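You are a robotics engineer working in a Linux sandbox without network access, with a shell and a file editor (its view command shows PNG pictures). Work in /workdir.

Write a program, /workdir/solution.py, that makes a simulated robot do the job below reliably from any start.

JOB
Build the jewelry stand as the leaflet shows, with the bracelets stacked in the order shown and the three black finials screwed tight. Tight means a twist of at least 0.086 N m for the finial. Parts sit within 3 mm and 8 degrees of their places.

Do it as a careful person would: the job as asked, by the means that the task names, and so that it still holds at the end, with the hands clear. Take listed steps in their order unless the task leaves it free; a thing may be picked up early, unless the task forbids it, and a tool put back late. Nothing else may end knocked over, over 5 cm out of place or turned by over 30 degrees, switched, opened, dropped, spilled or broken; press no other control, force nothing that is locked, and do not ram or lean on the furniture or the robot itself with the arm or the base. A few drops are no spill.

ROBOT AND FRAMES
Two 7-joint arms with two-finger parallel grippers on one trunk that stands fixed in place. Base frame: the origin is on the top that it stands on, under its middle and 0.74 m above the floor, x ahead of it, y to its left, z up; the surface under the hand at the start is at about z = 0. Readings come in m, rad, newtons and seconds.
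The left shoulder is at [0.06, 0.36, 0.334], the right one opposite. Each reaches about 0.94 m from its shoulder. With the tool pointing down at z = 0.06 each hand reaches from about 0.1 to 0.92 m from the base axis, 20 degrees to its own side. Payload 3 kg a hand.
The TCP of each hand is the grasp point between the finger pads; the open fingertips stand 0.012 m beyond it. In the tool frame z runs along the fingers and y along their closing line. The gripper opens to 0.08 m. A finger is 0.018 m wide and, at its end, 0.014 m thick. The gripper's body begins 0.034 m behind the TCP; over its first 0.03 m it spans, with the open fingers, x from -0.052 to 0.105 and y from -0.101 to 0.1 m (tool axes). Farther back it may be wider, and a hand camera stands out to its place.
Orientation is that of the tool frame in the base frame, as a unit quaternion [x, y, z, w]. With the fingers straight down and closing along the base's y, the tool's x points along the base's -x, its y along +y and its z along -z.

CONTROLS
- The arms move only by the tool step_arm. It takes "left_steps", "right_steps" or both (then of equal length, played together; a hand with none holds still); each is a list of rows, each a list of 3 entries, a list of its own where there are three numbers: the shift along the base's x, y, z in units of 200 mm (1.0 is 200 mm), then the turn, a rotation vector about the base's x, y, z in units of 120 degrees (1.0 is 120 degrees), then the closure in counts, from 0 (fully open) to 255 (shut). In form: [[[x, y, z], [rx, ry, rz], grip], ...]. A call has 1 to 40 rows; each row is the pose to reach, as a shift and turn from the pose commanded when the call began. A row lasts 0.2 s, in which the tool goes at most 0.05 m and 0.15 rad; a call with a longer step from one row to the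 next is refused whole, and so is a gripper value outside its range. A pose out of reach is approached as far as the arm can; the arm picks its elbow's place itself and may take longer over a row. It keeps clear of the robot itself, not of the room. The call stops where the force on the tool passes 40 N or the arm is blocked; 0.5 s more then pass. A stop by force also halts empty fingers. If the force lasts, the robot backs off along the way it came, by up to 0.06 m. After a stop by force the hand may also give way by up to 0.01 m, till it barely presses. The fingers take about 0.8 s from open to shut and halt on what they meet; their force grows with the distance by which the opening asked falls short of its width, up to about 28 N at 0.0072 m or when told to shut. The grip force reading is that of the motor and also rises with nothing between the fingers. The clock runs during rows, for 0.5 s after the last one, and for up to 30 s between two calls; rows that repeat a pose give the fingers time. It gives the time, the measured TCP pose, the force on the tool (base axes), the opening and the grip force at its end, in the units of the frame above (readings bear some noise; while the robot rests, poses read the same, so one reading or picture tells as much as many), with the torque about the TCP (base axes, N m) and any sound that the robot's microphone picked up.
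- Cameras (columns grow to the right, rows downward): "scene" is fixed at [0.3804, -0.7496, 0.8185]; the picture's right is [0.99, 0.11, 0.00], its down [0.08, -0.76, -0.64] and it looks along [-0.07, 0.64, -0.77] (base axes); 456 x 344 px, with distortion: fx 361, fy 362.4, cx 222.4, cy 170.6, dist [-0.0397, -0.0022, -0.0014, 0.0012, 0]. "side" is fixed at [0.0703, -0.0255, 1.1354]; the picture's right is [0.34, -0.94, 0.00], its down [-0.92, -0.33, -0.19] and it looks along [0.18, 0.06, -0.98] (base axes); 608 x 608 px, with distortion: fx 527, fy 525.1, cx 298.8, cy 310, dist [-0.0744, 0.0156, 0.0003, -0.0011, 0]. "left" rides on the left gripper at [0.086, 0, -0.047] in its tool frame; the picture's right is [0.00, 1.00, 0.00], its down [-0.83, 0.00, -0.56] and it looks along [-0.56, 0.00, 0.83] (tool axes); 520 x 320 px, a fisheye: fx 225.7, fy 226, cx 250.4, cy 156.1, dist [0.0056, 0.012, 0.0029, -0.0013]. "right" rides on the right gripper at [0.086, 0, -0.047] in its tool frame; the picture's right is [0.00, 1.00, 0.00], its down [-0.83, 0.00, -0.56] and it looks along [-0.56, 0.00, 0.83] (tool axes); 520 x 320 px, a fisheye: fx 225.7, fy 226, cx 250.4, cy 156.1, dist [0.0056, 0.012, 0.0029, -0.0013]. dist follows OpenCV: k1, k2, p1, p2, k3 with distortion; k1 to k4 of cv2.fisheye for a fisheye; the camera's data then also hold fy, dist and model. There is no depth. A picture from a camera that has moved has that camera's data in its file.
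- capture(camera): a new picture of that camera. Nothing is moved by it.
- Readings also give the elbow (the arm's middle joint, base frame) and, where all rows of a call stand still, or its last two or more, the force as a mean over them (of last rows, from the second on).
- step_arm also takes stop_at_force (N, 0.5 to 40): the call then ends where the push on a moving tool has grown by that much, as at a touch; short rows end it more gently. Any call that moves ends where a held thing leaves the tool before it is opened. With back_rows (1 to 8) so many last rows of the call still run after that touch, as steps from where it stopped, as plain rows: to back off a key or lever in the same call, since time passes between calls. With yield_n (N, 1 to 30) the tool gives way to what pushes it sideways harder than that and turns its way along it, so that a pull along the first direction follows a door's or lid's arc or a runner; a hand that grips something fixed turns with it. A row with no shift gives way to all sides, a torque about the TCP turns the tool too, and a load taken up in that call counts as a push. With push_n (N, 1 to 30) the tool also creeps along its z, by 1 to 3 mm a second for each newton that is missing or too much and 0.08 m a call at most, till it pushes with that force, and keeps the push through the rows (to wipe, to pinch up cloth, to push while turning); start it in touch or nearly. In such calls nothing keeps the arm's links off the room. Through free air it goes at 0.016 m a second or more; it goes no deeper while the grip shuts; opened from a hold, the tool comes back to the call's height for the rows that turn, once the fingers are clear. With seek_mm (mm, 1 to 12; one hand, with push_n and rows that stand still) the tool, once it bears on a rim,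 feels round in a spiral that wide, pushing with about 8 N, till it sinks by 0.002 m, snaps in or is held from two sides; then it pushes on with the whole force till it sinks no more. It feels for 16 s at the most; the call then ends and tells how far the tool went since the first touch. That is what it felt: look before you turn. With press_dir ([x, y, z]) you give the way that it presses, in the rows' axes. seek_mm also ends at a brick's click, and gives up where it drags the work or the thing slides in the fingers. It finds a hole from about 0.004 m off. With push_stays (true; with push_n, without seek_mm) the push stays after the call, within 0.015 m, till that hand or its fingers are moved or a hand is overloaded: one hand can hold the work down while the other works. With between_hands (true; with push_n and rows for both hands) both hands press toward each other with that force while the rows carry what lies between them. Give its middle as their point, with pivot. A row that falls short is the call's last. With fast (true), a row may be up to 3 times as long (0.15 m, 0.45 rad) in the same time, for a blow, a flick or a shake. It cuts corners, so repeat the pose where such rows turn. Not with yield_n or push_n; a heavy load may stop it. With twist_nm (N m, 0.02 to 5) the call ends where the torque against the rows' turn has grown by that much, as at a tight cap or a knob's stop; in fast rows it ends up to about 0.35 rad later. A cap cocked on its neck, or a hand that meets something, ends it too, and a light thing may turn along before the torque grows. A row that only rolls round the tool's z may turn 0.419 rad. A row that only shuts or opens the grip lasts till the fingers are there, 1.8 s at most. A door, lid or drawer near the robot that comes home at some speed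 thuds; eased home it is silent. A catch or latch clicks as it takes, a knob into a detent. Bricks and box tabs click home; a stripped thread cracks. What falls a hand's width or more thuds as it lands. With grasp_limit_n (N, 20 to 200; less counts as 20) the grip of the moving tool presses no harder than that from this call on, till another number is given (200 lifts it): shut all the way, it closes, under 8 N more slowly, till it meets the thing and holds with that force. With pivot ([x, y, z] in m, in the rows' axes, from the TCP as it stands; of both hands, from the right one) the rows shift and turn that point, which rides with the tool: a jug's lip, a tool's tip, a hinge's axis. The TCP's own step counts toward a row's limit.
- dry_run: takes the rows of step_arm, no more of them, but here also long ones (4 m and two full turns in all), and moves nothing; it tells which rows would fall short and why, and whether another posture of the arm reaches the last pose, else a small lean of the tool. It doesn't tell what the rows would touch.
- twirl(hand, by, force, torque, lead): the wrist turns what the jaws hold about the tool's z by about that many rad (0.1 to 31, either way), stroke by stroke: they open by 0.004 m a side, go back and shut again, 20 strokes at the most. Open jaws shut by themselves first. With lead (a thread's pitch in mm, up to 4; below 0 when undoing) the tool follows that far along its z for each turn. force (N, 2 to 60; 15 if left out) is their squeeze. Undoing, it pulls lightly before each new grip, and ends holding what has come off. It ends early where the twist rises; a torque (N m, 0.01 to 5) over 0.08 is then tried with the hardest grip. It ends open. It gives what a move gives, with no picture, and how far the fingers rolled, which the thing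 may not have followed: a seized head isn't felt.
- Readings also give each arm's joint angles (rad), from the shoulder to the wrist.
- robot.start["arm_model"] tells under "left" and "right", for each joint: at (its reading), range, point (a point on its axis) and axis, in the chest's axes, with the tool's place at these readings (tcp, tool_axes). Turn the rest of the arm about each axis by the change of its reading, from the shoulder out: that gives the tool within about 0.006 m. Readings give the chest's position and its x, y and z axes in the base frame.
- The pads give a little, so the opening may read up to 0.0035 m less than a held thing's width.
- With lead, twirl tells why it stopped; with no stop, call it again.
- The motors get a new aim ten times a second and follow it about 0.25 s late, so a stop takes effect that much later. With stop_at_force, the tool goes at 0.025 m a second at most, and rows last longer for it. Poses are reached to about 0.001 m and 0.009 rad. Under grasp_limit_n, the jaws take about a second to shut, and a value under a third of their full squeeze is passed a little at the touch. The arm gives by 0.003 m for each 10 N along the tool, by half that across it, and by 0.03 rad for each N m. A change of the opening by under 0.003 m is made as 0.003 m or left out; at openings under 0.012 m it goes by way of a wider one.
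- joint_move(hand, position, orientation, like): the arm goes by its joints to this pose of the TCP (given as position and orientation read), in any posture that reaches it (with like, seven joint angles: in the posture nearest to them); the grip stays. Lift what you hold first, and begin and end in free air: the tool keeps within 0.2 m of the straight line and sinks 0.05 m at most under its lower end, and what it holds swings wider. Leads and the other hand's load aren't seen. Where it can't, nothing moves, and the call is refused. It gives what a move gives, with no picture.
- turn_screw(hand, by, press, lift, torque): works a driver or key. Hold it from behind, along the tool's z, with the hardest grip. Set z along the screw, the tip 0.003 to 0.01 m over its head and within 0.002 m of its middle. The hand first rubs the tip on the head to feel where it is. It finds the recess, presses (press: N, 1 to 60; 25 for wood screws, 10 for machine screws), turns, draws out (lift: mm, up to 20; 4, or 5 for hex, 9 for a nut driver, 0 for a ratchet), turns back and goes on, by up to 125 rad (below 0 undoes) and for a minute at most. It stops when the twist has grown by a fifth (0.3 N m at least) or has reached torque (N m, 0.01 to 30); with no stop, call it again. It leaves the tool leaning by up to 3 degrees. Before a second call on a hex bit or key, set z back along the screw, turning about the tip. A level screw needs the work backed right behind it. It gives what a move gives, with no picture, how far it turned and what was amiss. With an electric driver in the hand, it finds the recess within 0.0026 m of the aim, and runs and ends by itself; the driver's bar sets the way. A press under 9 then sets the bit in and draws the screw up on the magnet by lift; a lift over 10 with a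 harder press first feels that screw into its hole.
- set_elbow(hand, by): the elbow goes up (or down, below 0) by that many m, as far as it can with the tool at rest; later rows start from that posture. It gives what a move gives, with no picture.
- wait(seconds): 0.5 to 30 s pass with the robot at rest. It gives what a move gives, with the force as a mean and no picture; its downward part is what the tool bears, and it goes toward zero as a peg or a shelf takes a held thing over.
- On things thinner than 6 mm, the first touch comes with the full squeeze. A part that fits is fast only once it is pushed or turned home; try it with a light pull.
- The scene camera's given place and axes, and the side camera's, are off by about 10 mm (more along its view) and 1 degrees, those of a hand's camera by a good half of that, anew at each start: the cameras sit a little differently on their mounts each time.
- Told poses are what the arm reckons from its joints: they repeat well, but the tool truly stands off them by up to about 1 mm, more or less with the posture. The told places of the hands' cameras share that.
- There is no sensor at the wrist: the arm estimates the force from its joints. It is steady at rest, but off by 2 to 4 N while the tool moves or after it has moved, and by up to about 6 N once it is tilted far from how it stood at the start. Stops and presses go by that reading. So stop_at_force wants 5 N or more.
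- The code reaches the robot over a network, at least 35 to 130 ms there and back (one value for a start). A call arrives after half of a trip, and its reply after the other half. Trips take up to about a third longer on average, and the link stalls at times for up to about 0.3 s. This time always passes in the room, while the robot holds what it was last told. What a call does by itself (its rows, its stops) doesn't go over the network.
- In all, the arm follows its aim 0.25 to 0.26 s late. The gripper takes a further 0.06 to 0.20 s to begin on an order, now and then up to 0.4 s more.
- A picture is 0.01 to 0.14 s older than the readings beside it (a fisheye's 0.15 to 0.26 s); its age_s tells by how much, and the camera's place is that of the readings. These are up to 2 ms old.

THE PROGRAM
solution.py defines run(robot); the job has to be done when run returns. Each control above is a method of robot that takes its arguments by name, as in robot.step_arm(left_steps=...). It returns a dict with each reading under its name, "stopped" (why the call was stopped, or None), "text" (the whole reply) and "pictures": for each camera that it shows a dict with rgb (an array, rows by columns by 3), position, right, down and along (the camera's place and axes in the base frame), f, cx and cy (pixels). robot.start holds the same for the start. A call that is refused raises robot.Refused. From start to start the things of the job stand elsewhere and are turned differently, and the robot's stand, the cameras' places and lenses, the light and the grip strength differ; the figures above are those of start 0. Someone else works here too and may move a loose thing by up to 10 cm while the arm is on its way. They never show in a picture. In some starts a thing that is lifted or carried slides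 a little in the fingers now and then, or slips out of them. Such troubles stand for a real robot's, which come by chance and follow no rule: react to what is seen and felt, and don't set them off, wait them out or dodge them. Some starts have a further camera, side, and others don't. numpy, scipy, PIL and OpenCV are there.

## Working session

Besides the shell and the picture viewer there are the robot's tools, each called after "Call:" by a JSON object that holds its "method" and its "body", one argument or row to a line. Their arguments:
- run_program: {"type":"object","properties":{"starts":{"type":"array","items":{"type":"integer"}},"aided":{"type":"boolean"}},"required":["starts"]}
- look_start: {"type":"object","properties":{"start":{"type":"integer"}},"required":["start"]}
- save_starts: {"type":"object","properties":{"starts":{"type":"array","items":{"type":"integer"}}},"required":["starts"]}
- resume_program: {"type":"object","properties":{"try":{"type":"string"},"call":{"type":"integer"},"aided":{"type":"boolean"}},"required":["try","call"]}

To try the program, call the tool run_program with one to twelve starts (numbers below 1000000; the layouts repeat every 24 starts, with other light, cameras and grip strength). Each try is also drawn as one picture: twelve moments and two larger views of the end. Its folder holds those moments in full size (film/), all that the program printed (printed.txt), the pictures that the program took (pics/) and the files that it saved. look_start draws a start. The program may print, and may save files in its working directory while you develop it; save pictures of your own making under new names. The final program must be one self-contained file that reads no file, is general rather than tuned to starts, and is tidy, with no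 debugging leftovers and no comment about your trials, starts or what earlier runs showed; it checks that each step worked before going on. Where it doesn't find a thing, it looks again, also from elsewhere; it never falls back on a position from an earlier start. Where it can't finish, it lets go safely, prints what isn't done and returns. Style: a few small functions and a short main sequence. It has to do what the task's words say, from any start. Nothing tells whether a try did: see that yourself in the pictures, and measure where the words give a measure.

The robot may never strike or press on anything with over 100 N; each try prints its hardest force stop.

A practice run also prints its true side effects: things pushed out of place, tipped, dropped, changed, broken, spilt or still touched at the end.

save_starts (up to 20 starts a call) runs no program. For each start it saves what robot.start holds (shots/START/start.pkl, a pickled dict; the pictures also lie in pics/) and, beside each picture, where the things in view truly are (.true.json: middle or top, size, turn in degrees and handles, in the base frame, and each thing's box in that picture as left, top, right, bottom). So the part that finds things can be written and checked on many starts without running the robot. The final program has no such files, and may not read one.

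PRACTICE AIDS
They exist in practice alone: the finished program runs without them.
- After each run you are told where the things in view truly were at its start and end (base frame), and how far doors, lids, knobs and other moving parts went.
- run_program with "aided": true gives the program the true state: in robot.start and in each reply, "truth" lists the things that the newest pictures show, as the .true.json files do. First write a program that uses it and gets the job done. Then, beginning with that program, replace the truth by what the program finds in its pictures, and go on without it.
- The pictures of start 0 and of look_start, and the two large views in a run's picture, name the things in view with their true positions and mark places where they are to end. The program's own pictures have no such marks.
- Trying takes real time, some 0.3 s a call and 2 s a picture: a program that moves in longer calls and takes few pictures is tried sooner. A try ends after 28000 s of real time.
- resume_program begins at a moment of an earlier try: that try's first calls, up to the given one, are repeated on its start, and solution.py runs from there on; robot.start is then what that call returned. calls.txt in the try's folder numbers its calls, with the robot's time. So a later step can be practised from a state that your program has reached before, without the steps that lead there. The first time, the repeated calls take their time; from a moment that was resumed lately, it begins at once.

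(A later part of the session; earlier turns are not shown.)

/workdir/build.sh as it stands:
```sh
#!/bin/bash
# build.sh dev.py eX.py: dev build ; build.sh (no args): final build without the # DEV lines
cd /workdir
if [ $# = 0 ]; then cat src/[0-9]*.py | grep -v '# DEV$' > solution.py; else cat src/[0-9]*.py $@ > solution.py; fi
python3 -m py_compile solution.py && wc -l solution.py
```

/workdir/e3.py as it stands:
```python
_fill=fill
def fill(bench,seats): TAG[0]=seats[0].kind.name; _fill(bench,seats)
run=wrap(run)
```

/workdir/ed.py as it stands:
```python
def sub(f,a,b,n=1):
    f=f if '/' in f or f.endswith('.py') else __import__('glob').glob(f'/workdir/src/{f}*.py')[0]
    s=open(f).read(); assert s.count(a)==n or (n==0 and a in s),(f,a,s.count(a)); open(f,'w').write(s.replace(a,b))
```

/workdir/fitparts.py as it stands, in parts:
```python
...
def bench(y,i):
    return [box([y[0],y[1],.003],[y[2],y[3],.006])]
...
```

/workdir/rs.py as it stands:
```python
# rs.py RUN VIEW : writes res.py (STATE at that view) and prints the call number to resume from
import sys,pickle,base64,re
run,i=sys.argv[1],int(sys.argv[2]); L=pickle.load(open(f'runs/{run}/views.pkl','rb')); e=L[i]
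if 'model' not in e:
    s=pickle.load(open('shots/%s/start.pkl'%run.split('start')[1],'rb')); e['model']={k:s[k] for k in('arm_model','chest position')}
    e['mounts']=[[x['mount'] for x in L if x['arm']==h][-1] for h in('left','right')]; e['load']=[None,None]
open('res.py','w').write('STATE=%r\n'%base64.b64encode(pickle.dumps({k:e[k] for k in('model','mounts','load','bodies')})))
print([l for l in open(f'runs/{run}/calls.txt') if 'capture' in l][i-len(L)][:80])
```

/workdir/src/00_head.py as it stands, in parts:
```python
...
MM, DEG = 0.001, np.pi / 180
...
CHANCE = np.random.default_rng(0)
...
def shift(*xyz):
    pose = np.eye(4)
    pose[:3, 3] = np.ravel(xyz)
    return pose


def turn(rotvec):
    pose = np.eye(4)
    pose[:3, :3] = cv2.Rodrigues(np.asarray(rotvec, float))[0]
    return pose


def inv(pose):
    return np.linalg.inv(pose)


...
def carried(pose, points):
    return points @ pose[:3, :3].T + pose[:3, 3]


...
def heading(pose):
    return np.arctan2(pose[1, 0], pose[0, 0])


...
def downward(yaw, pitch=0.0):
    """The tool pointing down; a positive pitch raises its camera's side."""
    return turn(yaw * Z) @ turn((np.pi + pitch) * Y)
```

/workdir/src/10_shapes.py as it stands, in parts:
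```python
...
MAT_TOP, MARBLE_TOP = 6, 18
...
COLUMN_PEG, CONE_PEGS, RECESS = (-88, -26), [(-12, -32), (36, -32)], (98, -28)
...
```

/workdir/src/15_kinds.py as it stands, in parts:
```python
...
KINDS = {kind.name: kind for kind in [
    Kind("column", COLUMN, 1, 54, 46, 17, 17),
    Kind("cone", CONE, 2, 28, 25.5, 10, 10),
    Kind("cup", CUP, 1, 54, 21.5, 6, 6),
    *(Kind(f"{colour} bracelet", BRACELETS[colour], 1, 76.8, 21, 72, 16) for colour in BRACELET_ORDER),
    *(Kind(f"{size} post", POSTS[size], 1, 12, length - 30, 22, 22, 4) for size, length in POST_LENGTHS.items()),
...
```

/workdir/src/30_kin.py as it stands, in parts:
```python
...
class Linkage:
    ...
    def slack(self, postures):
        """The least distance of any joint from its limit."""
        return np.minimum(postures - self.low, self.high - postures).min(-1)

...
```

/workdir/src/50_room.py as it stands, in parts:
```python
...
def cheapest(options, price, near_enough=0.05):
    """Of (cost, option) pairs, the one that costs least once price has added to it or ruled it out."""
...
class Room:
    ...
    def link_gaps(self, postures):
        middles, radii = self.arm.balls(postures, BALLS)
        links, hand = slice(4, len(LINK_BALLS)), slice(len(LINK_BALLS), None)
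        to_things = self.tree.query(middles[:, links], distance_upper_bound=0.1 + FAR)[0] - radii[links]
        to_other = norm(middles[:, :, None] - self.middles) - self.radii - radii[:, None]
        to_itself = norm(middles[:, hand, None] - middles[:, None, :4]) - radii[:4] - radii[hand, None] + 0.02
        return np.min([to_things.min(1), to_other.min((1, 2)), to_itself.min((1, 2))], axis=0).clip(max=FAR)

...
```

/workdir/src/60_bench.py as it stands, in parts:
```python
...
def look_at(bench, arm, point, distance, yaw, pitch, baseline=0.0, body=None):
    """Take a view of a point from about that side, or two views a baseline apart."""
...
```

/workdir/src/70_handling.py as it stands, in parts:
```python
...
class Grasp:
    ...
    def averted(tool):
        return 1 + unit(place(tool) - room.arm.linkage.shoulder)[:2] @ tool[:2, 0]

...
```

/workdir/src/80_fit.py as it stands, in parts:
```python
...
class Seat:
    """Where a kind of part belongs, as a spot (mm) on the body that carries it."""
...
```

```bash
cd /workdir; for f in runs/030_*/printed.txt; do echo == $f; sed -n '/^red bracelet/,$p' $f | grep -E 'CHECK|seated|Trying|Not done|Traceback|##' | tr -s ' ' | cut -c1-150; done
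```

```text
== runs/030_start17/printed.txt
CHECK off by [-2.8 2.5] base angle -132
 seated v52 sure 0.19 [-2.91 2.7 -0.02 -0.43 -0.21 0.42] bracelet(316,140,32 y120 t0)
 seated v53 sure 0.40 [-3.63 2.77 0.78 -0.3 0.09 -0.8 ] bracelet(316,140,32 y120 t0)
 seated v55 sure 0.31 [-1.01 -0.3 -0. 0.67 0.08 0.3 ] bracelet(319,138,32 y120 t0)
CHECK after column(320,139,60 y153 t0) bracelet(319,138,32 y120 t0)
CHECK off by [ 2.1 -3. ] base angle 34
 seated v63 sure 0.34 [ 2.06 -3.12 0.27 -0.16 -0.21 0.65] bracelet(322,134,48 y-79 t0)
 seated v64 sure 0.53 [ 1.9 -3.37 0.52 -0.58 -0.21 -0.54] bracelet(322,134,48 y-79 t0)
 seated v66 sure 0.48 [-0.38 -0.08 0.82 -0.52 0.06 -0.15] bracelet(319,137,48 y-78 t0)
CHECK after column(320,138,60 y153 t0) bracelet(319,138,32 y120 t0) bracelet(319,137,48 y-78 t0)
CHECK off by [-3.3 -1.6] base angle -65
 seated v74 sure 0.35 [-2.24 -1.32 0.47 0.61 -0.36 -0.27] column(320,138,60 y153 t0) bracelet(318,137,64 y-10 t0)
 seated v75 sure 0.32 [-2.3 -1.05 0.18 1.06 0.57 0.92] column(320,138,60 y153 t0) bracelet(318,137,64 y-10 t0)
 seated v77 sure 0.25 [-0.71 0.05 0.39 0.63 0.47 -1.5 ] column(320,138,60 y153 t0) bracelet(319,138,64 y-11 t0)
CHECK after column(320,138,60 y153 t0) bracelet(319,138,32 y120 t0) bracelet(320,137,48 y-78 t0) bracelet(319,138,64 y-11 t0)
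== runs/030_start18/printed.txt
CHECK off by [-2.2 -3. ] base angle -37
 seated v52 sure 0.22 [-2.75 -2.05 0.12 -0.44 -0.07 -0.13] bracelet(318,235,32 y-60 t0)
 seated v53 sure 0.33 [-3.04 -2.48 0.35 -0.52 -0.35 0.07] bracelet(318,235,32 y-60 t0)
 seated v55 sure 0.41 [-0.19 -2.11 0.4 0.2 -0.49 -0.43] bracelet(320,236,32 y-59 t0)
CHECK after column(320,238,60 y9 t0) bracelet(320,236,32 y-59 t0)
Trying again: the fitted red bracelet is out of reach.
 seated v57 sure 0.32 [-0.42 -1.45 0.27 -0.41 -0.29 0.79] bracelet(320,236,32 y-59 t0)
CHECK after column(320,238,60 y9 t0) bracelet(320,236,32 y-59 t0)
CHECK off by [-1.9 -3.2] base angle -30
 seated v65 sure 0.27 [-1.63 -3.4 0.28 -0.26 -0.19 0.22] bracelet(319,234,48 y37 t0)
 seated v66 sure 0.28 [-1.68 -3.44 0.3 -0.32 -0.08 -0.48] bracelet(319,234,48 y37 t0)
 seated v68 sure 0.34 [-0.63 0.42 0.31 0.2 -0.16 -0.17] bracelet(320,238,48 y37 t0)
CHECK after column(320,238,60 y9 t0) bracelet(320,236,32 y-59 t0) bracelet(320,238,48 y37 t0)
CHECK off by [-0.1 3.7] base angle -178
 seated v76 sure 0.07 [ 1.71 -2.95 0.01 0.12 0.21 0.74] column(320,238,60 y9 t0) bracelet(321,243,64 y-23 t0)
 seated v77 sure 0.10 [-0.94 -1.02 -0.22 0.06 -0.07 1.59] column(320,238,60 y9 t0) bracelet(321,243,64 y-23 t0)
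Trying again: the teal bracelet does not sit in its place.
CHECK off by [-1. 3.6] base angle -164
 seated v91 sure 0.19 [-0.84 2.99 0.42 -0.34 -0.54 0.96] column(320,239,60 y9 t0) bracelet(320,241,64 y-22 t0)
 seated v92 sure 0.24 [-0.63 3.47 0.95 -0.51 -0.79 0.51] column(320,239,60 y9 t0) bracelet(320,241,64 y-22 t0)
 seated v94 sure 0.42 [ 0.03 -0.52 0.8 0.5 -0.47 -0.36] column(320,239,60 y9 t0) bracelet(320,238,64 y-23 t0)
CHECK after column(320,239,60 y9 t0) bracelet(320,236,32 y-59 t0) bracelet(320,238,48 y37 t0) bracelet(320,238,64 y-23 t0)
== runs/030_start6/printed.txt
CHECK off by [-3.5 1.3] base angle 70
 seated v52 sure 0.33 [-3.51 0.35 0.22 -0.15 -0.15 -0.22] bracelet(274,20,32 y-10 t0)
 seated v53 sure 0.25 [-3.29 0.16 0.03 0.03 -0.3 -0.33] bracelet(274,20,32 y-10 t0)
 seated v55 sure 0.23 [-0.57 0.81 0.19 0.23 -0.5 -0.42] bracelet(277,21,32 y-10 t0)
CHECK after column(278,20,60 y-104 t0) bracelet(277,21,32 y-10 t0)
CHECK off by [-2.5 2.7] base angle 43
 seated v68 sure 0.48 [-2.55 3.04 0.27 0.31 0.01 0.85] bracelet(275,23,48 y-122 t0)
 seated v69 sure 0.49 [-2.81 3.33 0.3 0.75 0.05 1.09] bracelet(275,23,48 y-122 t0)
 seated v71 sure 0.50 [-0.63 0.5 0.39 0.46 0.06 0.69] bracelet(277,21,48 y-121 t0)
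CHECK after column(277,20,60 y-104 t0) bracelet(277,21,32 y-10 t0) bracelet(277,21,48 y-121 t0)
CHECK off by [3.7 0.2] base angle -87
 seated v79 sure 0.04 [-2.6 -0.12 0.14 0.1 -0.21 0.01] column(278,20,60 y-104 t0) bracelet(282,20,64 y-161 t0)
 seated v80 sure 0.32 [ 4.29 0.16 0.57 0.84 -0.48 -0.94] column(278,20,60 y-104 t0) bracelet(282,20,64 y-161 t0)
 seated v82 sure 0.32 [ 4.19 0.13 0.66 0.45 -0.44 -1.42] column(278,20,60 y-104 t0) bracelet(282,20,64 y-161 t0)
 seated v84 sure 0.14 [ 2.04 0.31 0.06 0.23 0.04 -0.2 ] column(278,20,60 y-104 t0) bracelet(279,20,64 y-161 t0)
 seated v86 sure 0.15 [ 0.57 0.41 -0.34 0.1 -0.11 -0.07] column(278,20,60 y-104 t0) bracelet(278,20,64 y-160 t0)
CHECK after column(278,20,60 y-104 t0) bracelet(277,21,32 y-10 t0) bracelet(277,21,48 y-121 t0) bracelet(278,20,64 y-160 t0)
== runs/030_start9/printed.txt
CHECK off by [ 0.9 -3.6] base angle 14
 seated v57 sure 0.28 [ 0.44 -4.15 0.16 0.35 -0.24 0.7 ] bracelet(320,35,32 y158 t0)
 seated v58 sure 0.32 [ 0.43 -3.82 0.2 0.6 -0.1 0.58] bracelet(320,35,32 y158 t0)
CHECK after column(320,38,60 y-65 t0) bracelet(320,35,32 y158 t0)
Trying again: the fitted red bracelet is out of reach.
 seated v60 sure 0.36 [ 0.49 -3.61 0.28 0.46 -0.38 -0.91] bracelet(320,35,32 y158 t0)
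CHECK after column(320,38,60 y-65 t0) bracelet(320,35,32 y158 t0)
Trying again: the fitted red bracelet is out of reach.
 seated v62 sure 0.33 [ 0.37 -4.16 0.6 0.62 0.32 0.31] bracelet(320,35,32 y158 t0)
CHECK after column(320,38,60 y-65 t0) bracelet(320,35,32 y158 t0)
Trying again: the fitted red bracelet is out of reach.
 seated v64 sure 0.31 [ 0.44 -3.48 0.14 0.42 -0.49 0.2 ] bracelet(320,35,32 y158 t0)
CHECK after column(320,38,60 y-65 t0) bracelet(320,35,32 y158 t0)
Not done: the fitted red bracelet is out of reach.
CHECK off by [3.3 1.6] base angle 116
 seated v72 sure 0.36 [ 2.89 2.14 0.21 -0.09 -0.25 0.05] bracelet(323,40,48 y-102 t0)
 seated v73 sure 0.24 [ 3.14 2.43 0.77 0.56 -0.97 -0.22] bracelet(323,40,48 y-102 t0)
 seated v75 sure 0.40 [-0.24 -0.25 -0.01 0.57 -0.17 0.02] bracelet(320,37,48 y-102 t0)
CHECK after column(320,38,60 y-65 t0) bracelet(320,35,32 y158 t0) bracelet(320,37,48 y-102 t0)
CHECK off by [-1.4 -3.4] base angle -23
 seated v83 sure 0.35 [-1.26 -2.98 0.56 0.53 -0.39 -0.41] column(320,38,60 y-65 t0) bracelet(319,35,64 y6 t0)
 seated v84 sure 0.23 [-1.3 -2.8 0.03 1.01 0.13 0.57] column(320,38,60 y-65 t0) bracelet(319,35,64 y6 t0)
 seated v86 sure 0.19 [-0.2 -0.59 0.93 -0.06 -0.75 0.58] column(320,38,60 y-65 t0) bracelet(320,37,64 y6 t0)
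CHECK after column(320,38,60 y-65 t0) bracelet(320,35,32 y158 t0) bracelet(320,38,48 y-102 t0) bracelet(320,37,64 y6 t0)
```

```bash
cd /workdir; ./build.sh; grep -n 'UNITS\|\.index\|tr(\|LOG\|DEV' solution.py; awk 'length>120{print FILENAME":"FNR": "length}' src/*.py | while IFS=: read f n l; do s=$(sed -n ${n}p $f); case "$s" in *DEV) ;; *) echo "$f:$n:$l:$s";; esac; done; grep -n 'print(' solution.py; cat src/20_vision.py
```

```text
1795 solution.py
592:            reply = getattr(self.robot, control)(**arguments)
1601:    return "torque" in str(stopped)
src/50_room.py:159: 122:            if abs(led[-1] - posture)[3:].max() > 0.6 or linkage.slack(led[1:]).min() < 0 or gaps.min() < min(0, gaps[0]):
src/60_bench.py:214: 121:             for distance, yaw, pitch in [(0.3, 0, 34), (0.24, -50, 5), (0.22, 45, 20), (0.26, 110, 0), (0.26, 190, 25)]]
src/60_bench.py:313: 123:        views += look_at(bench, arm, part.middle, distance, heading(arm.tool) + np.pi - 1.3 * np.sign(yaw), 0.2, 0.1, part)
src/70_handling.py:26: 127:        for off, skew, k in product((0, 0.026, -0.026, 0.05, -0.05), np.array([0, 20, -20, 40, -40, 55, -55]) * DEG, range(2)):
src/70_handling.py:44: 124:    tool = shift(spot + abs(up) * (kind.turns != 2) * Z) @ downward(yaw + turned, pitch) @ shift(aside * X) @ turn(roll * X)
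src/70_handling.py:49: 124:    tips = carried(tool, np.array(list(product((-0.01, 0, 0.01), np.linspace(-1, 1, 19) * (opening / 2 + 0.016), [0.012]))))
src/70_handling.py:60: 125:    return Grasp(cost + bench.whim * CHANCE.random(), tool, shift(0.055 * back) @ tool, inv(tool) @ squeezed, opening, exact)
src/70_handling.py:126: 123:    return cheapest([(0.5 * averted(pose @ inv(hold)) + room.bench.whim * CHANCE.random(), pose) for pose in poses], price)
src/80_fit.py:29: 126:        yield [Seat(KINDS[f"{colour} bracelet"], bench.base, (*COLUMN_PEG, MARBLE_TOP + 16 * level), max(0, 22 - 16 * level))]
879:            print(f"Trying again: {trouble}.")
888:        print(f"Not done: {trouble}.")
1724:        print(f"Not done: the finial on the {seat.carrier.kind.name} did not come tight.")
1757:            print(f"Trying again: {trouble}.")
1793:        print(f"Not done: {trouble}. Still to be fitted: {', '.join(left) or 'nothing'}.")
# ------------------------------------------------------------------ pictures

def ramp(value, none, full):
    return np.clip((value - none) / (full - none), 0, 1)


class View:
    """A picture of a hand's camera, with the pose of the tool that took it."""

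    def __init__(self, arm, picture, tool, opening):
        self.arm, self.picture, self.tool, self.opening = arm, picture, tool, opening
        self.light = cv2.GaussianBlur((np.float32(picture["rgb"]) / 255) ** 2.2, (0, 0), 0.6)
        self.maps = {}

    @property
    def eye(self):
        return self.tool @ self.arm.mount

    def pixels(self, points):
        lens, local = self.picture, carried(inv(self.eye), points)
        angle = np.arctan2(norm(local[:, :2]), local[:, 2])
        spread = angle * np.polyval([*lens["dist"][::-1], 1], np.minimum(angle, 1.5) ** 2)
        return unit(local[:, :2]) * spread[:, None] * [lens["f"], lens["fy"]] + [lens["cx"], lens["cy"]]

    def sees(self, points, others=()):
        """Which points lie in the picture with neither the hand nor another body in front."""
        lens, pixels = self.picture, self.pixels(points)
        shown = (((pixels > 3) & (pixels < np.subtract(self.light.shape[1::-1], 4))).all(1)
                 & (norm(pixels - [lens["cx"], lens["cy"]]) < 1.06 * lens["f"]))
        hand = [Body(FINGER, self.tool @ turn(side * Z) @ shift(0, self.opening / 2, 0)) for side in (0, np.pi)]
        for body in [*hand, Body(PALM, self.tool), *others]:
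            shown[shown] = ~body.hides(place(self.eye), points[shown])
        return shown

    def likeness(self, colour):
        """How well each pixel agrees with a material's colour, from 0 to 1."""
        if colour not in self.maps:
            r, g, b = np.log(255 * self.light ** (1 / 2.2) + 8).transpose(2, 0, 1)
            red, yellow = r - g, g - b
            mat = (red < -0.03) & (red > -0.3) & (yellow > 0.15) & (g > 4.3)
            if mat.sum() > 2000:
                red, yellow = red - np.median(red[mat]) - 0.13, yellow - np.median(yellow[mat]) + 0.30
            bright = np.maximum(r, g)
            lit = ramp(bright - np.percentile(bright, 70), -1.0, -0.5)
            gold = ramp(yellow, 0.48, 0.75) * ramp(red, -0.08, 0.02) * ramp(red, 0.95, 0.75)
            self.maps[colour] = np.float32({
                "mat": ramp(red, 0.1, -0.05) * ramp(red, -0.45, -0.3) * ramp(yellow, 0.12, 0.2),
                "marble": ramp(red, -0.08, -0.02) * ramp(red, 0.26, 0.19) * ramp(yellow, 0.32, 0.23) * lit,
                "brass": np.maximum(gold, 0.5 * ramp(g, 5.45, 5.55)),
                "yellow": gold,
                "red": ramp(red, 0.45, 0.8) * ramp(yellow, -0.15, 0) * ramp(red - yellow, 0.1, 0.3),
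                "teal": ramp(red, -0.22, -0.5),
                "pink": ramp(red - yellow, 0, 0.15) * ramp(red, 0.15, 0.27) * ramp(red, 0.75, 0.6)
                * ramp(yellow, -0.15, -0.05),
                "purple": ramp(red - yellow, 0, 0.25) * ramp(yellow + 0.25 * lit, 0.25, 0.1),
                "black": ramp(bright - np.percentile(bright, 70), -0.65, -1.0) * ramp(red, -0.06, 0.02)
                * ramp(red, 0.45, 0.3) * ramp(yellow, 0.55, 0.4) * ramp(yellow, -0.15, -0.05),
            }[colour])
        return self.maps[colour]


def sampled(image, pixels):
    pixels = np.float32(pixels)
    return cv2.remap(image, pixels[..., 0], pixels[..., 1], cv2.INTER_CUBIC)


def coloured(points, colour, views, others=()):
    """How well the points agree with a colour in the views that see them."""
    values = np.concatenate([sampled(view.likeness(colour), view.pixels(points)[None])[0][view.sees(points, others)]
                             for view in views])
    return values.sum() / max(1, len(values))


def edge_matches(body, view, reach, by_colour, others):
    """Points on the body's edges, how far out (px) the picture has each edge, how clearly, and its length."""
    points, along, out = body.shape.edges_seen(carried(inv(body.pose), place(view.eye)), by_colour)
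    points, along, out = carried(body.pose, points), along @ body.pose[:3, :3].T, out @ body.pose[:3, :3].T
    shown = view.sees(points, others)
    if not shown.any():
        return np.zeros((0, 3)), np.zeros((0, 3)), np.zeros(0), np.zeros(0), np.zeros(0)
    points, along, out = points[shown], along[shown], out[shown]
    pixels = view.pixels(points)
    rates = np.stack([(view.pixels(points + 1e-5 * axis) - pixels) / 1e-5 for axis in (X, Y, Z)], axis=2)
    tangent = unit(np.einsum("nij,nj->ni", rates, along))
    normal = tangent[:, ::-1] * [1, -1]
    normal *= np.where(np.einsum("ni,nij,nj->n", normal, rates, out) < 0, -1, 1)[:, None]

    offsets = np.arange(-reach - 2, reach + 2.1, 0.5)
    image = view.likeness(body.shape.colour) if by_colour else view.light
    profile = sum(sampled(image, (pixels + k * tangent)[:, None] + offsets[:, None] * normal[:, None])
                  for k in (-1, 0, 1)) / 3
    if by_colour:
        strength, offsets = (profile[:, :-4] - profile[:, 4:]) / 0.3, offsets[2:-2]
    else:
        level = np.sqrt(profile.mean((1, 2)) + 0.003)[:, None]
        strength, offsets = norm(profile[:, 2:] - profile[:, :-2]) / level / 0.05, offsets[1:-1]
    before, at, after = strength[:, :-2], strength[:, 1:-1], strength[:, 2:]
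    peaks = np.sqrt(at.clip(0)) * (at >= before) * (at >= after) * np.exp(-0.7 * (offsets[1:-1] / reach) ** 2)
    best = np.arange(len(points)), peaks.argmax(1)
    between = (before[best] - after[best]) / (before[best] - 2 * at[best] + after[best] - 1e-9)
    return (points, np.einsum("ni,nij->nj", normal, rates), offsets[1:-1][best[1]] + 0.25 * between.clip(-1, 1),
            ramp(at[best], 0.25, 1) * (peaks[best] > 0), norm(along))


def refine(body, views, doubt, by_colour=(), by_edges=(3, 2, 2, 1.5), others=(), mount=False, axes=None):
    """Move the body, and if asked the camera on its mount, till its edges lie on those in the views.

    doubt is how far the pose may be off: mm along and degrees about the given axes. The other
    figures are the search widths (px) of the rounds. Gives the share of edges that were found.
    """
    first, arm, found = body.pose, views[0].arm, 0.0
    others = [other for other in others if other is not body]
    spread = np.r_[np.multiply(doubt, [MM] * 3 + [DEG] * 3), [0.02 if mount else 1e-7] * 6]
    axes = shift(place(first)) if axes is None else axes
    stiffness = np.kron(np.eye(4), axes[:3, :3]) / spread
    stiffness[3:6] += np.cross(np.eye(3), place(axes) - place(first)) @ stiffness[:3]
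    stiffness = stiffness @ stiffness.T
    for colour, reach in [(True, r) for r in by_colour] + [(False, r) for r in by_edges]:
        rows, gaps, clarity, telling = [], [], [], []
        for view in views:
            points, rate, gap, clear, length = edge_matches(body, view, reach, colour, others)
            rows.append(np.c_[rate, np.cross(points - place(body.pose), rate), -rate @ view.tool[:3, :3],
                              -np.cross(points - place(view.eye), rate) @ view.tool[:3, :3]])
            gaps, clarity = np.r_[gaps, gap], np.r_[clarity, clear]
            telling = np.r_[telling, 1 / length.clip(0.008, 0.06)]
        if len(gaps) < 12:
            return 0.0
        rows, step = np.concatenate(rows), np.zeros(12)
        pull = stiffness @ np.r_[step_between(body.pose, first), np.zeros(6)]
        for scale in np.geomspace(1, 0.22, 7) * reach:
            weights = 0.5 * clarity / (1 + ((gaps - rows @ step) / scale) ** 2) / max(1, reach / 2) ** 2
            step = np.linalg.solve((rows.T * weights) @ rows + stiffness, (rows.T * weights) @ gaps + pull)
        body.pose = nudged(body.pose, step[:6])
        if mount:
            arm.mount = nudged(arm.mount, step[6:])
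        found = np.average(clarity * np.exp(-0.5 * ((gaps - rows @ step) / 0.7) ** 2), weights=telling)
    return found


def evidence(body, views, doubt, by_edges, others):
    """Refine a body's pose, and tell by its edges and its colour how surely it is there, from 0 to 1."""
    return refine(body, views, doubt, (), by_edges, others) ** 2 * coloured(body.skin, body.shape.colour, views, others)


CELL = 2 * MM
FLOOR = np.mgrid[-0.06:0.66:CELL, -0.8:0.9:CELL].transpose(1, 2, 0)
FLOOR_POINTS = FLOOR @ [X, Y]


def floor_map(views, colour, height, others):
    """The likeness of a colour at a height over the table, as the views that see each spot agree on it."""
    points = FLOOR_POINTS + np.multiply.outer(height, Z)
    total, weight = 0, 0.02
    for view in views:
        coarse = points[::2, ::2].reshape(-1, 3)
        trust = view.sees(coarse, others) * unit(place(view.eye) - coarse)[:, 2] ** 2
        trust = cv2.resize(trust.reshape(points[::2, ::2].shape[:2]), FLOOR.shape[1::-1])
        pixels = view.pixels(points.reshape(-1, 3)).reshape(FLOOR.shape)
        total, weight = total + trust * sampled(view.likeness(colour), pixels), weight + trust
    return np.float32(total / weight)


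def footprint_matches(floor, shape, rest, yaws, count):
    """The best places for a shape that rests so, at any of the yaws: (score, pose), best first."""
    half, scores = int(shape.radius / CELL) + 9, []
    for yaw in yaws:
        mask = np.zeros((2 * half + 1,) * 2, np.uint8)
        for solid in shape.solids:
            cells = carried(turn(yaw * Z) @ rest, solid.skin - shape.middle)[:, 1::-1] / CELL + half
            cv2.fillConvexPoly(mask, cv2.convexHull(np.int32(cells.round())), 1)
        apart = cv2.distanceTransform(1 - mask, cv2.DIST_L2, 3)
        border = (apart > 2) & (apart < 7)
        scores.append(cv2.filter2D(floor, -1, np.float32(mask / mask.sum() - border / border.sum()),
                                   borderType=cv2.BORDER_CONSTANT))
    best, which, matches = np.max(scores, axis=0), np.argmax(scores, axis=0), []
    height = -carried(rest, shape.skin - shape.middle)[:, 2].min()
    for _ in range(count):
        cell = np.unravel_index(best.argmax(), best.shape)
        pose = shift(*FLOOR[cell], height) @ turn(yaws[which[cell]] * Z) @ rest @ shift(-shape.middle)
        matches.append((best[cell], pose))
        taken = np.zeros(best.shape, np.uint8)
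        cells = (carried(pose, shape.skin)[:, :2] - FLOOR[0, 0]) / CELL
        cv2.fillConvexPoly(taken, cv2.convexHull(np.int32(cells[:, ::-1].round())), 1)
        best[cv2.dilate(taken, np.ones((9, 9))) > 0] = -1
    return matches
```

```bash
cd /workdir; cat src/30_kin.py; sed -n 1,75p src/10_shapes.py; cat lf.py
```

```text
# ------------------------------------------------------------------ the arm's joints

UPPER_ARM, FOREARM = np.array([0.0825, 0, 0.316]), np.array([-0.0825, 0, 0.384])
WRIST_OFFSET, TOOL_LENGTH = 0.088, 0.207


def spins(axis, angles):
    x, y, z = axis
    cross = np.array([[0, -z, y], [z, 0, -x], [-y, x, 0]])
    angles = np.asarray(angles)[:, None, None]
    return np.eye(3) + np.sin(angles) * cross + (1 - np.cos(angles)) * (cross @ cross)


def twist(postures):
    """How far the upper arm or the forearm is turned about its length."""
    return abs(postures[..., [2, 4]]).max(-1)


class Linkage:
    """Forward and inverse kinematics of one arm, for many postures at once."""

    def __init__(self, model, chest):
        self.shoulder = np.add(model["point"][0], chest)
        self.low, self.high = np.transpose(model["range"])
        self.mirror = np.sign(model["axis"][0][2])
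        self.signs = np.where(np.arange(7) % 2, 1, self.mirror)

    def frames(self, postures):
        """Each joint's axes and origin, and the tool's pose."""
        angles, axes = np.atleast_2d(postures) * self.signs, [np.eye(3)]
        for i in range(7):
            axes.append(axes[-1] @ spins(Y if i % 2 else Z, angles[:, i]))
        elbow = self.shoulder + axes[3] @ UPPER_ARM
        wrist = elbow + axes[4] @ FOREARM
        flange = wrist - WRIST_OFFSET * axes[6][..., 0]
        tools = np.tile(np.eye(4), (len(angles), 1, 1))
        tools[:, :3, :3], tools[:, :3, 3] = axes[7], flange + TOOL_LENGTH * axes[7][..., 2]
        return axes[1:], [self.shoulder + 0 * elbow] * 3 + [elbow, wrist, wrist, flange], tools

    def slack(self, postures):
        """The least distance of any joint from its limit."""
        return np.minimum(postures - self.low, self.high - postures).min(-1)

    def postures(self, tool):
        """Postures within the joints' ranges that put the tool at this pose."""
        q7 = np.tile(np.linspace(self.low[6], self.high[6], 130) * self.mirror, 2)
        r6 = tool[:3, :3] @ spins(Z, -q7)
        reach = place(tool) - TOOL_LENGTH * tool[:3, 2] + WRIST_OFFSET * r6[..., 0] - self.shoulder
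        a, b = norm(UPPER_ARM), norm(FOREARM)
        x, y, z = np.einsum("nij,ni->jn", r6, reach)
        with np.errstate(invalid="ignore"):
            q4 = (np.arccos((norm(reach) ** 2 - a * a - b * b) / (2 * a * b))
                  + np.arccos(UPPER_ARM @ FOREARM / (a * b)))
            seen = spins(Y, -q4) @ UPPER_ARM + FOREARM
            q6 = np.repeat([1, -1], 130) * np.arccos(seen[:, 2] / np.hypot(x, z)) - np.arctan2(x, z)
        q5 = np.arctan2(0, seen[:, 0]) - np.arctan2(y, np.cos(q6) * x + np.sin(q6) * z)
        r3 = r6 @ spins(Y, -q6) @ spins(Z, -q5) @ spins(Y, -q4)
        q = np.c_[np.arctan2(r3[:, 1, 2], r3[:, 0, 2]), np.arccos(np.clip(r3[:, 2, 2], -1, 1)),
                  np.arctan2(r3[:, 2, 1], -r3[:, 2, 0]), q4, q5, q6, q7]
        q = np.r_[q, q * [1, -1, 1, 1, 1, 1, 1] + [np.pi, 0, np.pi, 0, 0, 0, 0]] * self.signs
        q = self.low + (q - self.low) % (2 * np.pi)
        return q[self.slack(q) > 0]

    def followed(self, posture, tool, count=6):
        """The postures passed while the tool goes straight to a pose with the least joint motion."""
        passed = [posture]
        for left in [*range(count, 0, -1), 1]:
            axes, origins, now = self.frames(passed[-1])
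            about = np.array([axes[i][0, :, 1 if i % 2 else 2] for i in range(7)]) * self.signs[:, None]
            jacobian = np.c_[np.cross(about, place(now) - np.concatenate(origins)), about].T
            step = np.linalg.solve(jacobian @ jacobian.T + 1e-5 * np.eye(6), step_between(now[0], tool) / left)
            passed.append(passed[-1] + jacobian.T @ step)
        return np.array(passed)


# ------------------------------------------------------------------ shapes (drawn in mm)

class Solid:
    """A convex piece: its faces, points along its edges and points on its skin."""

    def __init__(self, corners, step):
        corners = np.asarray(corners, float) * MM
        hull = ConvexHull(corners)
        normals, edges, skin = hull.equations[:, :3], [], []
        for face, triangle in enumerate(hull.simplices):
            for k, neighbour in enumerate(hull.neighbors[face]):
                if neighbour > face and normals[face] @ normals[neighbour] < 0.99999:
                    a, b = corners[np.delete(triangle, k)]
                    count = max(1, int(norm(b - a) / step))
                    edges += [[a + (b - a) * (i + 0.5) / count, b - a, normals[face], normals[neighbour]]
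                              for i in range(count)]
            count = int(norm(np.ptp(corners[triangle], axis=0)) / (2 * step)) + 1
            mix = [(i, j, count - i - j) for i in range(count + 1) for j in range(count + 1 - i)]
            skin.append(np.array(mix) / count @ corners[triangle])
        skin = np.concatenate([corners] + skin)
        self.skin = skin[np.unique((skin / (1.5 * step)).round(), axis=0, return_index=True)[1]]
        self.faces = hull.equations[np.unique(hull.equations.round(6), axis=0, return_index=True)[1]]
        self.edges, self.middle = np.array(edges), corners.mean(0)
        self.radius, self.bounds = norm(corners - self.middle).max(), (corners.min(0), corners.max(0))

    def hides(self, eye, points, beyond=1.0):
        """Which rays from the eye, drawn out by the factor beyond, pass through the piece."""
        hit = norm(np.cross(unit(points - eye), self.middle - eye)) < self.radius
        slopes = (points[hit] - eye) @ self.faces[:, :3].T + 1e-12
        meets = -(self.faces[:, :3] @ eye + self.faces[:, 3] + 0.1 * MM) / slopes
        hit[hit] = (np.where(slopes < 0, meets, 0).max(1)
                    < np.where(slopes > 0, meets, beyond).min(1, initial=beyond))
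        return hit


class Shape:
    """Convex pieces of one colour and the rims on them. Where the pieces are fused, only the rims show."""

    def __init__(self, colour, pieces, rims=(), step=1.5, fused=False):
        self.colour = colour
        self.solids, rims = ([Solid(corners, step * MM) for corners in group] for group in (pieces, rims))
        self.edges = np.concatenate([s.edges for s in (rims if fused else self.solids + rims)])
        self.skin = np.concatenate([s.skin for s in self.solids])
        self.middle = (self.skin.min(0) + self.skin.max(0)) / 2
        self.radius = norm(self.skin - self.middle).max()

    def hides(self, eye, points, beyond=1.0):
        hit = norm(np.cross(unit(points - eye), self.middle - eye)) < self.radius
        if hit.any():
            hit[hit] = np.any([s.hides(eye, points[hit], beyond) for s in self.solids], axis=0)
        return hit

    def edges_seen(self, eye, outline_only):
        """Points on the edges that show from the eye, with the directions along and out of them."""
        points, along, left, right = self.edges.transpose(1, 0, 2)
        facing = [((eye - points) * normal).sum(1) > 0 for normal in (left, right)]
        crease = facing[0] & facing[1] & ((left * right).sum(1) < 0.5)
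        shown = (facing[0] != facing[1]) | (crease & (not outline_only))
        points, along = points[shown], along[shown]
        out = unit(np.cross(along, points - eye))
        out *= np.where((out * (left + right)[shown]).sum(1) < 0, -1, 1)[:, None]
        hidden = self.hides(eye, points + 0.5 * MM * out, 9.0) if outline_only else self.hides(eye, points)
        return points[~hidden], along[~hidden], out[~hidden]


def block(length, width, low, high, x=0, y=0):
    return list(product((x - length / 2, x + length / 2), (y - width / 2, y + width / 2), (low, high)))


def lathed(profile, x=0, y=0, angles=np.arange(32) * np.pi / 16):
    return [(x + r * np.cos(a), y + r * np.sin(a), z) for r, z in profile for a in angles]


def square_rim(width, z, x=0, y=0):
    return block(width, width, z, z + 0.02, x, y)
# lf.py RUN... : rectified leaflet from the best view
from off import *
import os
ims=[]
for run in sys.argv[1:]:
    V=load(run); b=benchof(V[-1]); L=b.leaflets[0]
    u,w=np.meshgrid(np.linspace(.21,-.21,420),np.linspace(1,0,300))
    P=carried(L.pose,np.c_[w.ravel()*.145,u.ravel(),.005+w.ravel()*.26])
    c=P.reshape(300,420,3)[40:170:10,::20].reshape(-1,3)
    def q(v):
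        s=v.sees(c); px=v.pixels(c).reshape(13,21,2); a=np.abs(np.cross(np.gradient(px,axis=0),np.gradient(px,axis=1))).ravel()
        return (np.sqrt(a)*s).sum()
    v=max(V[:60],key=q); px=np.float32(v.pixels(P).reshape(300,420,2))
    im=cv2.remap(np.uint8(v.picture['rgb']),px[...,0],px[...,1],cv2.INTER_CUBIC); cv2.putText(im,run,(2,290),0,.5,(255,0,0)); ims.append(im); del V
from PIL import Image
while len(ims)%3: ims.append(0*ims[0])
Image.fromarray(np.vstack([np.hstack(ims[i:i+3]) for i in range(0,len(ims),3)])).save('/tmp/a.png')
```

```bash
cd /workdir; python3 - <<'E'
from ed import sub
sub('50','''            gaps = self.link_gaps(led)
            if abs(led[-1] - posture)[3:].max() > 0.6 or linkage.slack(led[1:]).min() < 0 or gaps.min() < min(0, gaps[0]):''','''            gaps, astray = self.link_gaps(led), abs(led[-1] - posture)[3:].max() > 0.6
            if astray or linkage.slack(led[1:]).min() < 0 or gaps.min() < min(0, gaps[0]):''')
sub('60','''    views = [look_at(bench, arm, bench.base.middle, distance, arm.linkage.mirror * yaw * DEG, pitch * DEG)[0]
             for distance, yaw, pitch in [(0.3, 0, 34), (0.24, -50, 5), (0.22, 45, 20), (0.26, 110, 0), (0.26, 190, 25)]]''','''    sides = (0.3, 0, 34), (0.24, -50, 5), (0.22, 45, 20), (0.26, 110, 0), (0.26, 190, 25)
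    views = [look_at(bench, arm, bench.base.middle, distance, arm.linkage.mirror * yaw * DEG, pitch * DEG)[0]
             for distance, yaw, pitch in sides]''')
sub('60','''        views += look_at(bench, arm, part.middle, distance, heading(arm.tool) + np.pi - 1.3 * np.sign(yaw), 0.2, 0.1, part)''','''        yaw = heading(arm.tool) + np.pi - 1.3 * np.sign(yaw)
        views += look_at(bench, arm, part.middle, distance, yaw, 0.2, 0.1, part)''')
sub('70','''        for off, skew, k in product((0, 0.026, -0.026, 0.05, -0.05), np.array([0, 20, -20, 40, -40, 55, -55]) * DEG, range(2)):''','''        skews = np.array([0, 20, -20, 40, -40, 55, -55]) * DEG
        for off, skew, k in product((0, 0.026, -0.026, 0.05, -0.05), skews, range(2)):''')
sub('70','''    tool = shift(spot + abs(up) * (kind.turns != 2) * Z) @ downward(yaw + turned, pitch) @ shift(aside * X) @ turn(roll * X)''','''    tool = shift(spot + abs(up) * (kind.turns != 2) * Z) @ downward(yaw + turned, pitch)
    tool = tool @ shift(aside * X) @ turn(roll * X)''')
sub('70','''    tips = carried(tool, np.array(list(product((-0.01, 0, 0.01), np.linspace(-1, 1, 19) * (opening / 2 + 0.016), [0.012]))))''','''    across = np.linspace(-1, 1, 19) * (opening / 2 + 0.016)
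    tips = carried(tool, np.array(list(product((-0.01, 0, 0.01), across, [0.012]))))''')
sub('70','''    return Grasp(cost + bench.whim * CHANCE.random(), tool, shift(0.055 * back) @ tool, inv(tool) @ squeezed, opening, exact)''','''    cost += bench.whim * CHANCE.random()
    return Grasp(cost, tool, shift(0.055 * back) @ tool, inv(tool) @ squeezed, opening, exact)''')
sub('70','''    return cheapest([(0.5 * averted(pose @ inv(hold)) + room.bench.whim * CHANCE.random(), pose) for pose in poses], price)''','''    options = [(0.5 * averted(pose @ inv(hold)) + room.bench.whim * CHANCE.random(), pose) for pose in poses]
    return cheapest(options, price)''')
sub('80','''        yield [Seat(KINDS[f"{colour} bracelet"], bench.base, (*COLUMN_PEG, MARBLE_TOP + 16 * level), max(0, 22 - 16 * level))]''','''        spot = (*COLUMN_PEG, MARBLE_TOP + 16 * level)
        yield [Seat(KINDS[f"{colour} bracelet"], bench.base, spot, short=max(0, 22 - 16 * level))]''')
E
./build.sh; ls runs | grep -E '^02[46]_' | tr '\n' ' '; sed -i 's/while len(ims)%3: ims.append(0\*ims\[0\])/while len(ims)%4: ims.append(0*ims[0])/; s/ims\[i:i+3\]) for i in range(0,len(ims),3)/ims[i:i+4]) for i in range(0,len(ims),4)/' lf.py; ./build.sh dev.py e3.py; timeout 550 python3 lf.py $(ls runs | grep -E '^024_') 2>&1 | tail -3; cp /tmp/a.png /tmp/l1.png;  timeout 250 python3 lf.py $(ls runs | grep -E '^026_') 2>&1 | tail -3; cp /tmp/a.png /tmp/l2.png; ./build.sh
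```

```text
1803 solution.py
024_start32 024_start35 024_start36 024_start37 024_start38 024_start41 024_start42 024_start43 024_start44 024_start45 024_start46 024_start47 026_start24 026_start25 026_start26 026_start27 026_start28 026_start29 026_start30 026_start31 026_start33 026_start34 026_start39 026_start40 1875 solution.py
/workdir/lf.py:11: DeprecationWarning: Arrays of 2-dimensional vectors are deprecated. Use arrays of 3-dimensional vectors instead. (deprecated in NumPy 2.0)
  s=v.sees(c); px=v.pixels(c).reshape(13,21,2); a=np.abs(np.cross(np.gradient(px,axis=0),np.gradient(px,axis=1))).ravel()
/workdir/lf.py:11: DeprecationWarning: Arrays of 2-dimensional vectors are deprecated. Use arrays of 3-dimensional vectors instead. (deprecated in NumPy 2.0)
  s=v.sees(c); px=v.pixels(c).reshape(13,21,2); a=np.abs(np.cross(np.gradient(px,axis=0),np.gradient(px,axis=1))).ravel()
1803 solution.py
```

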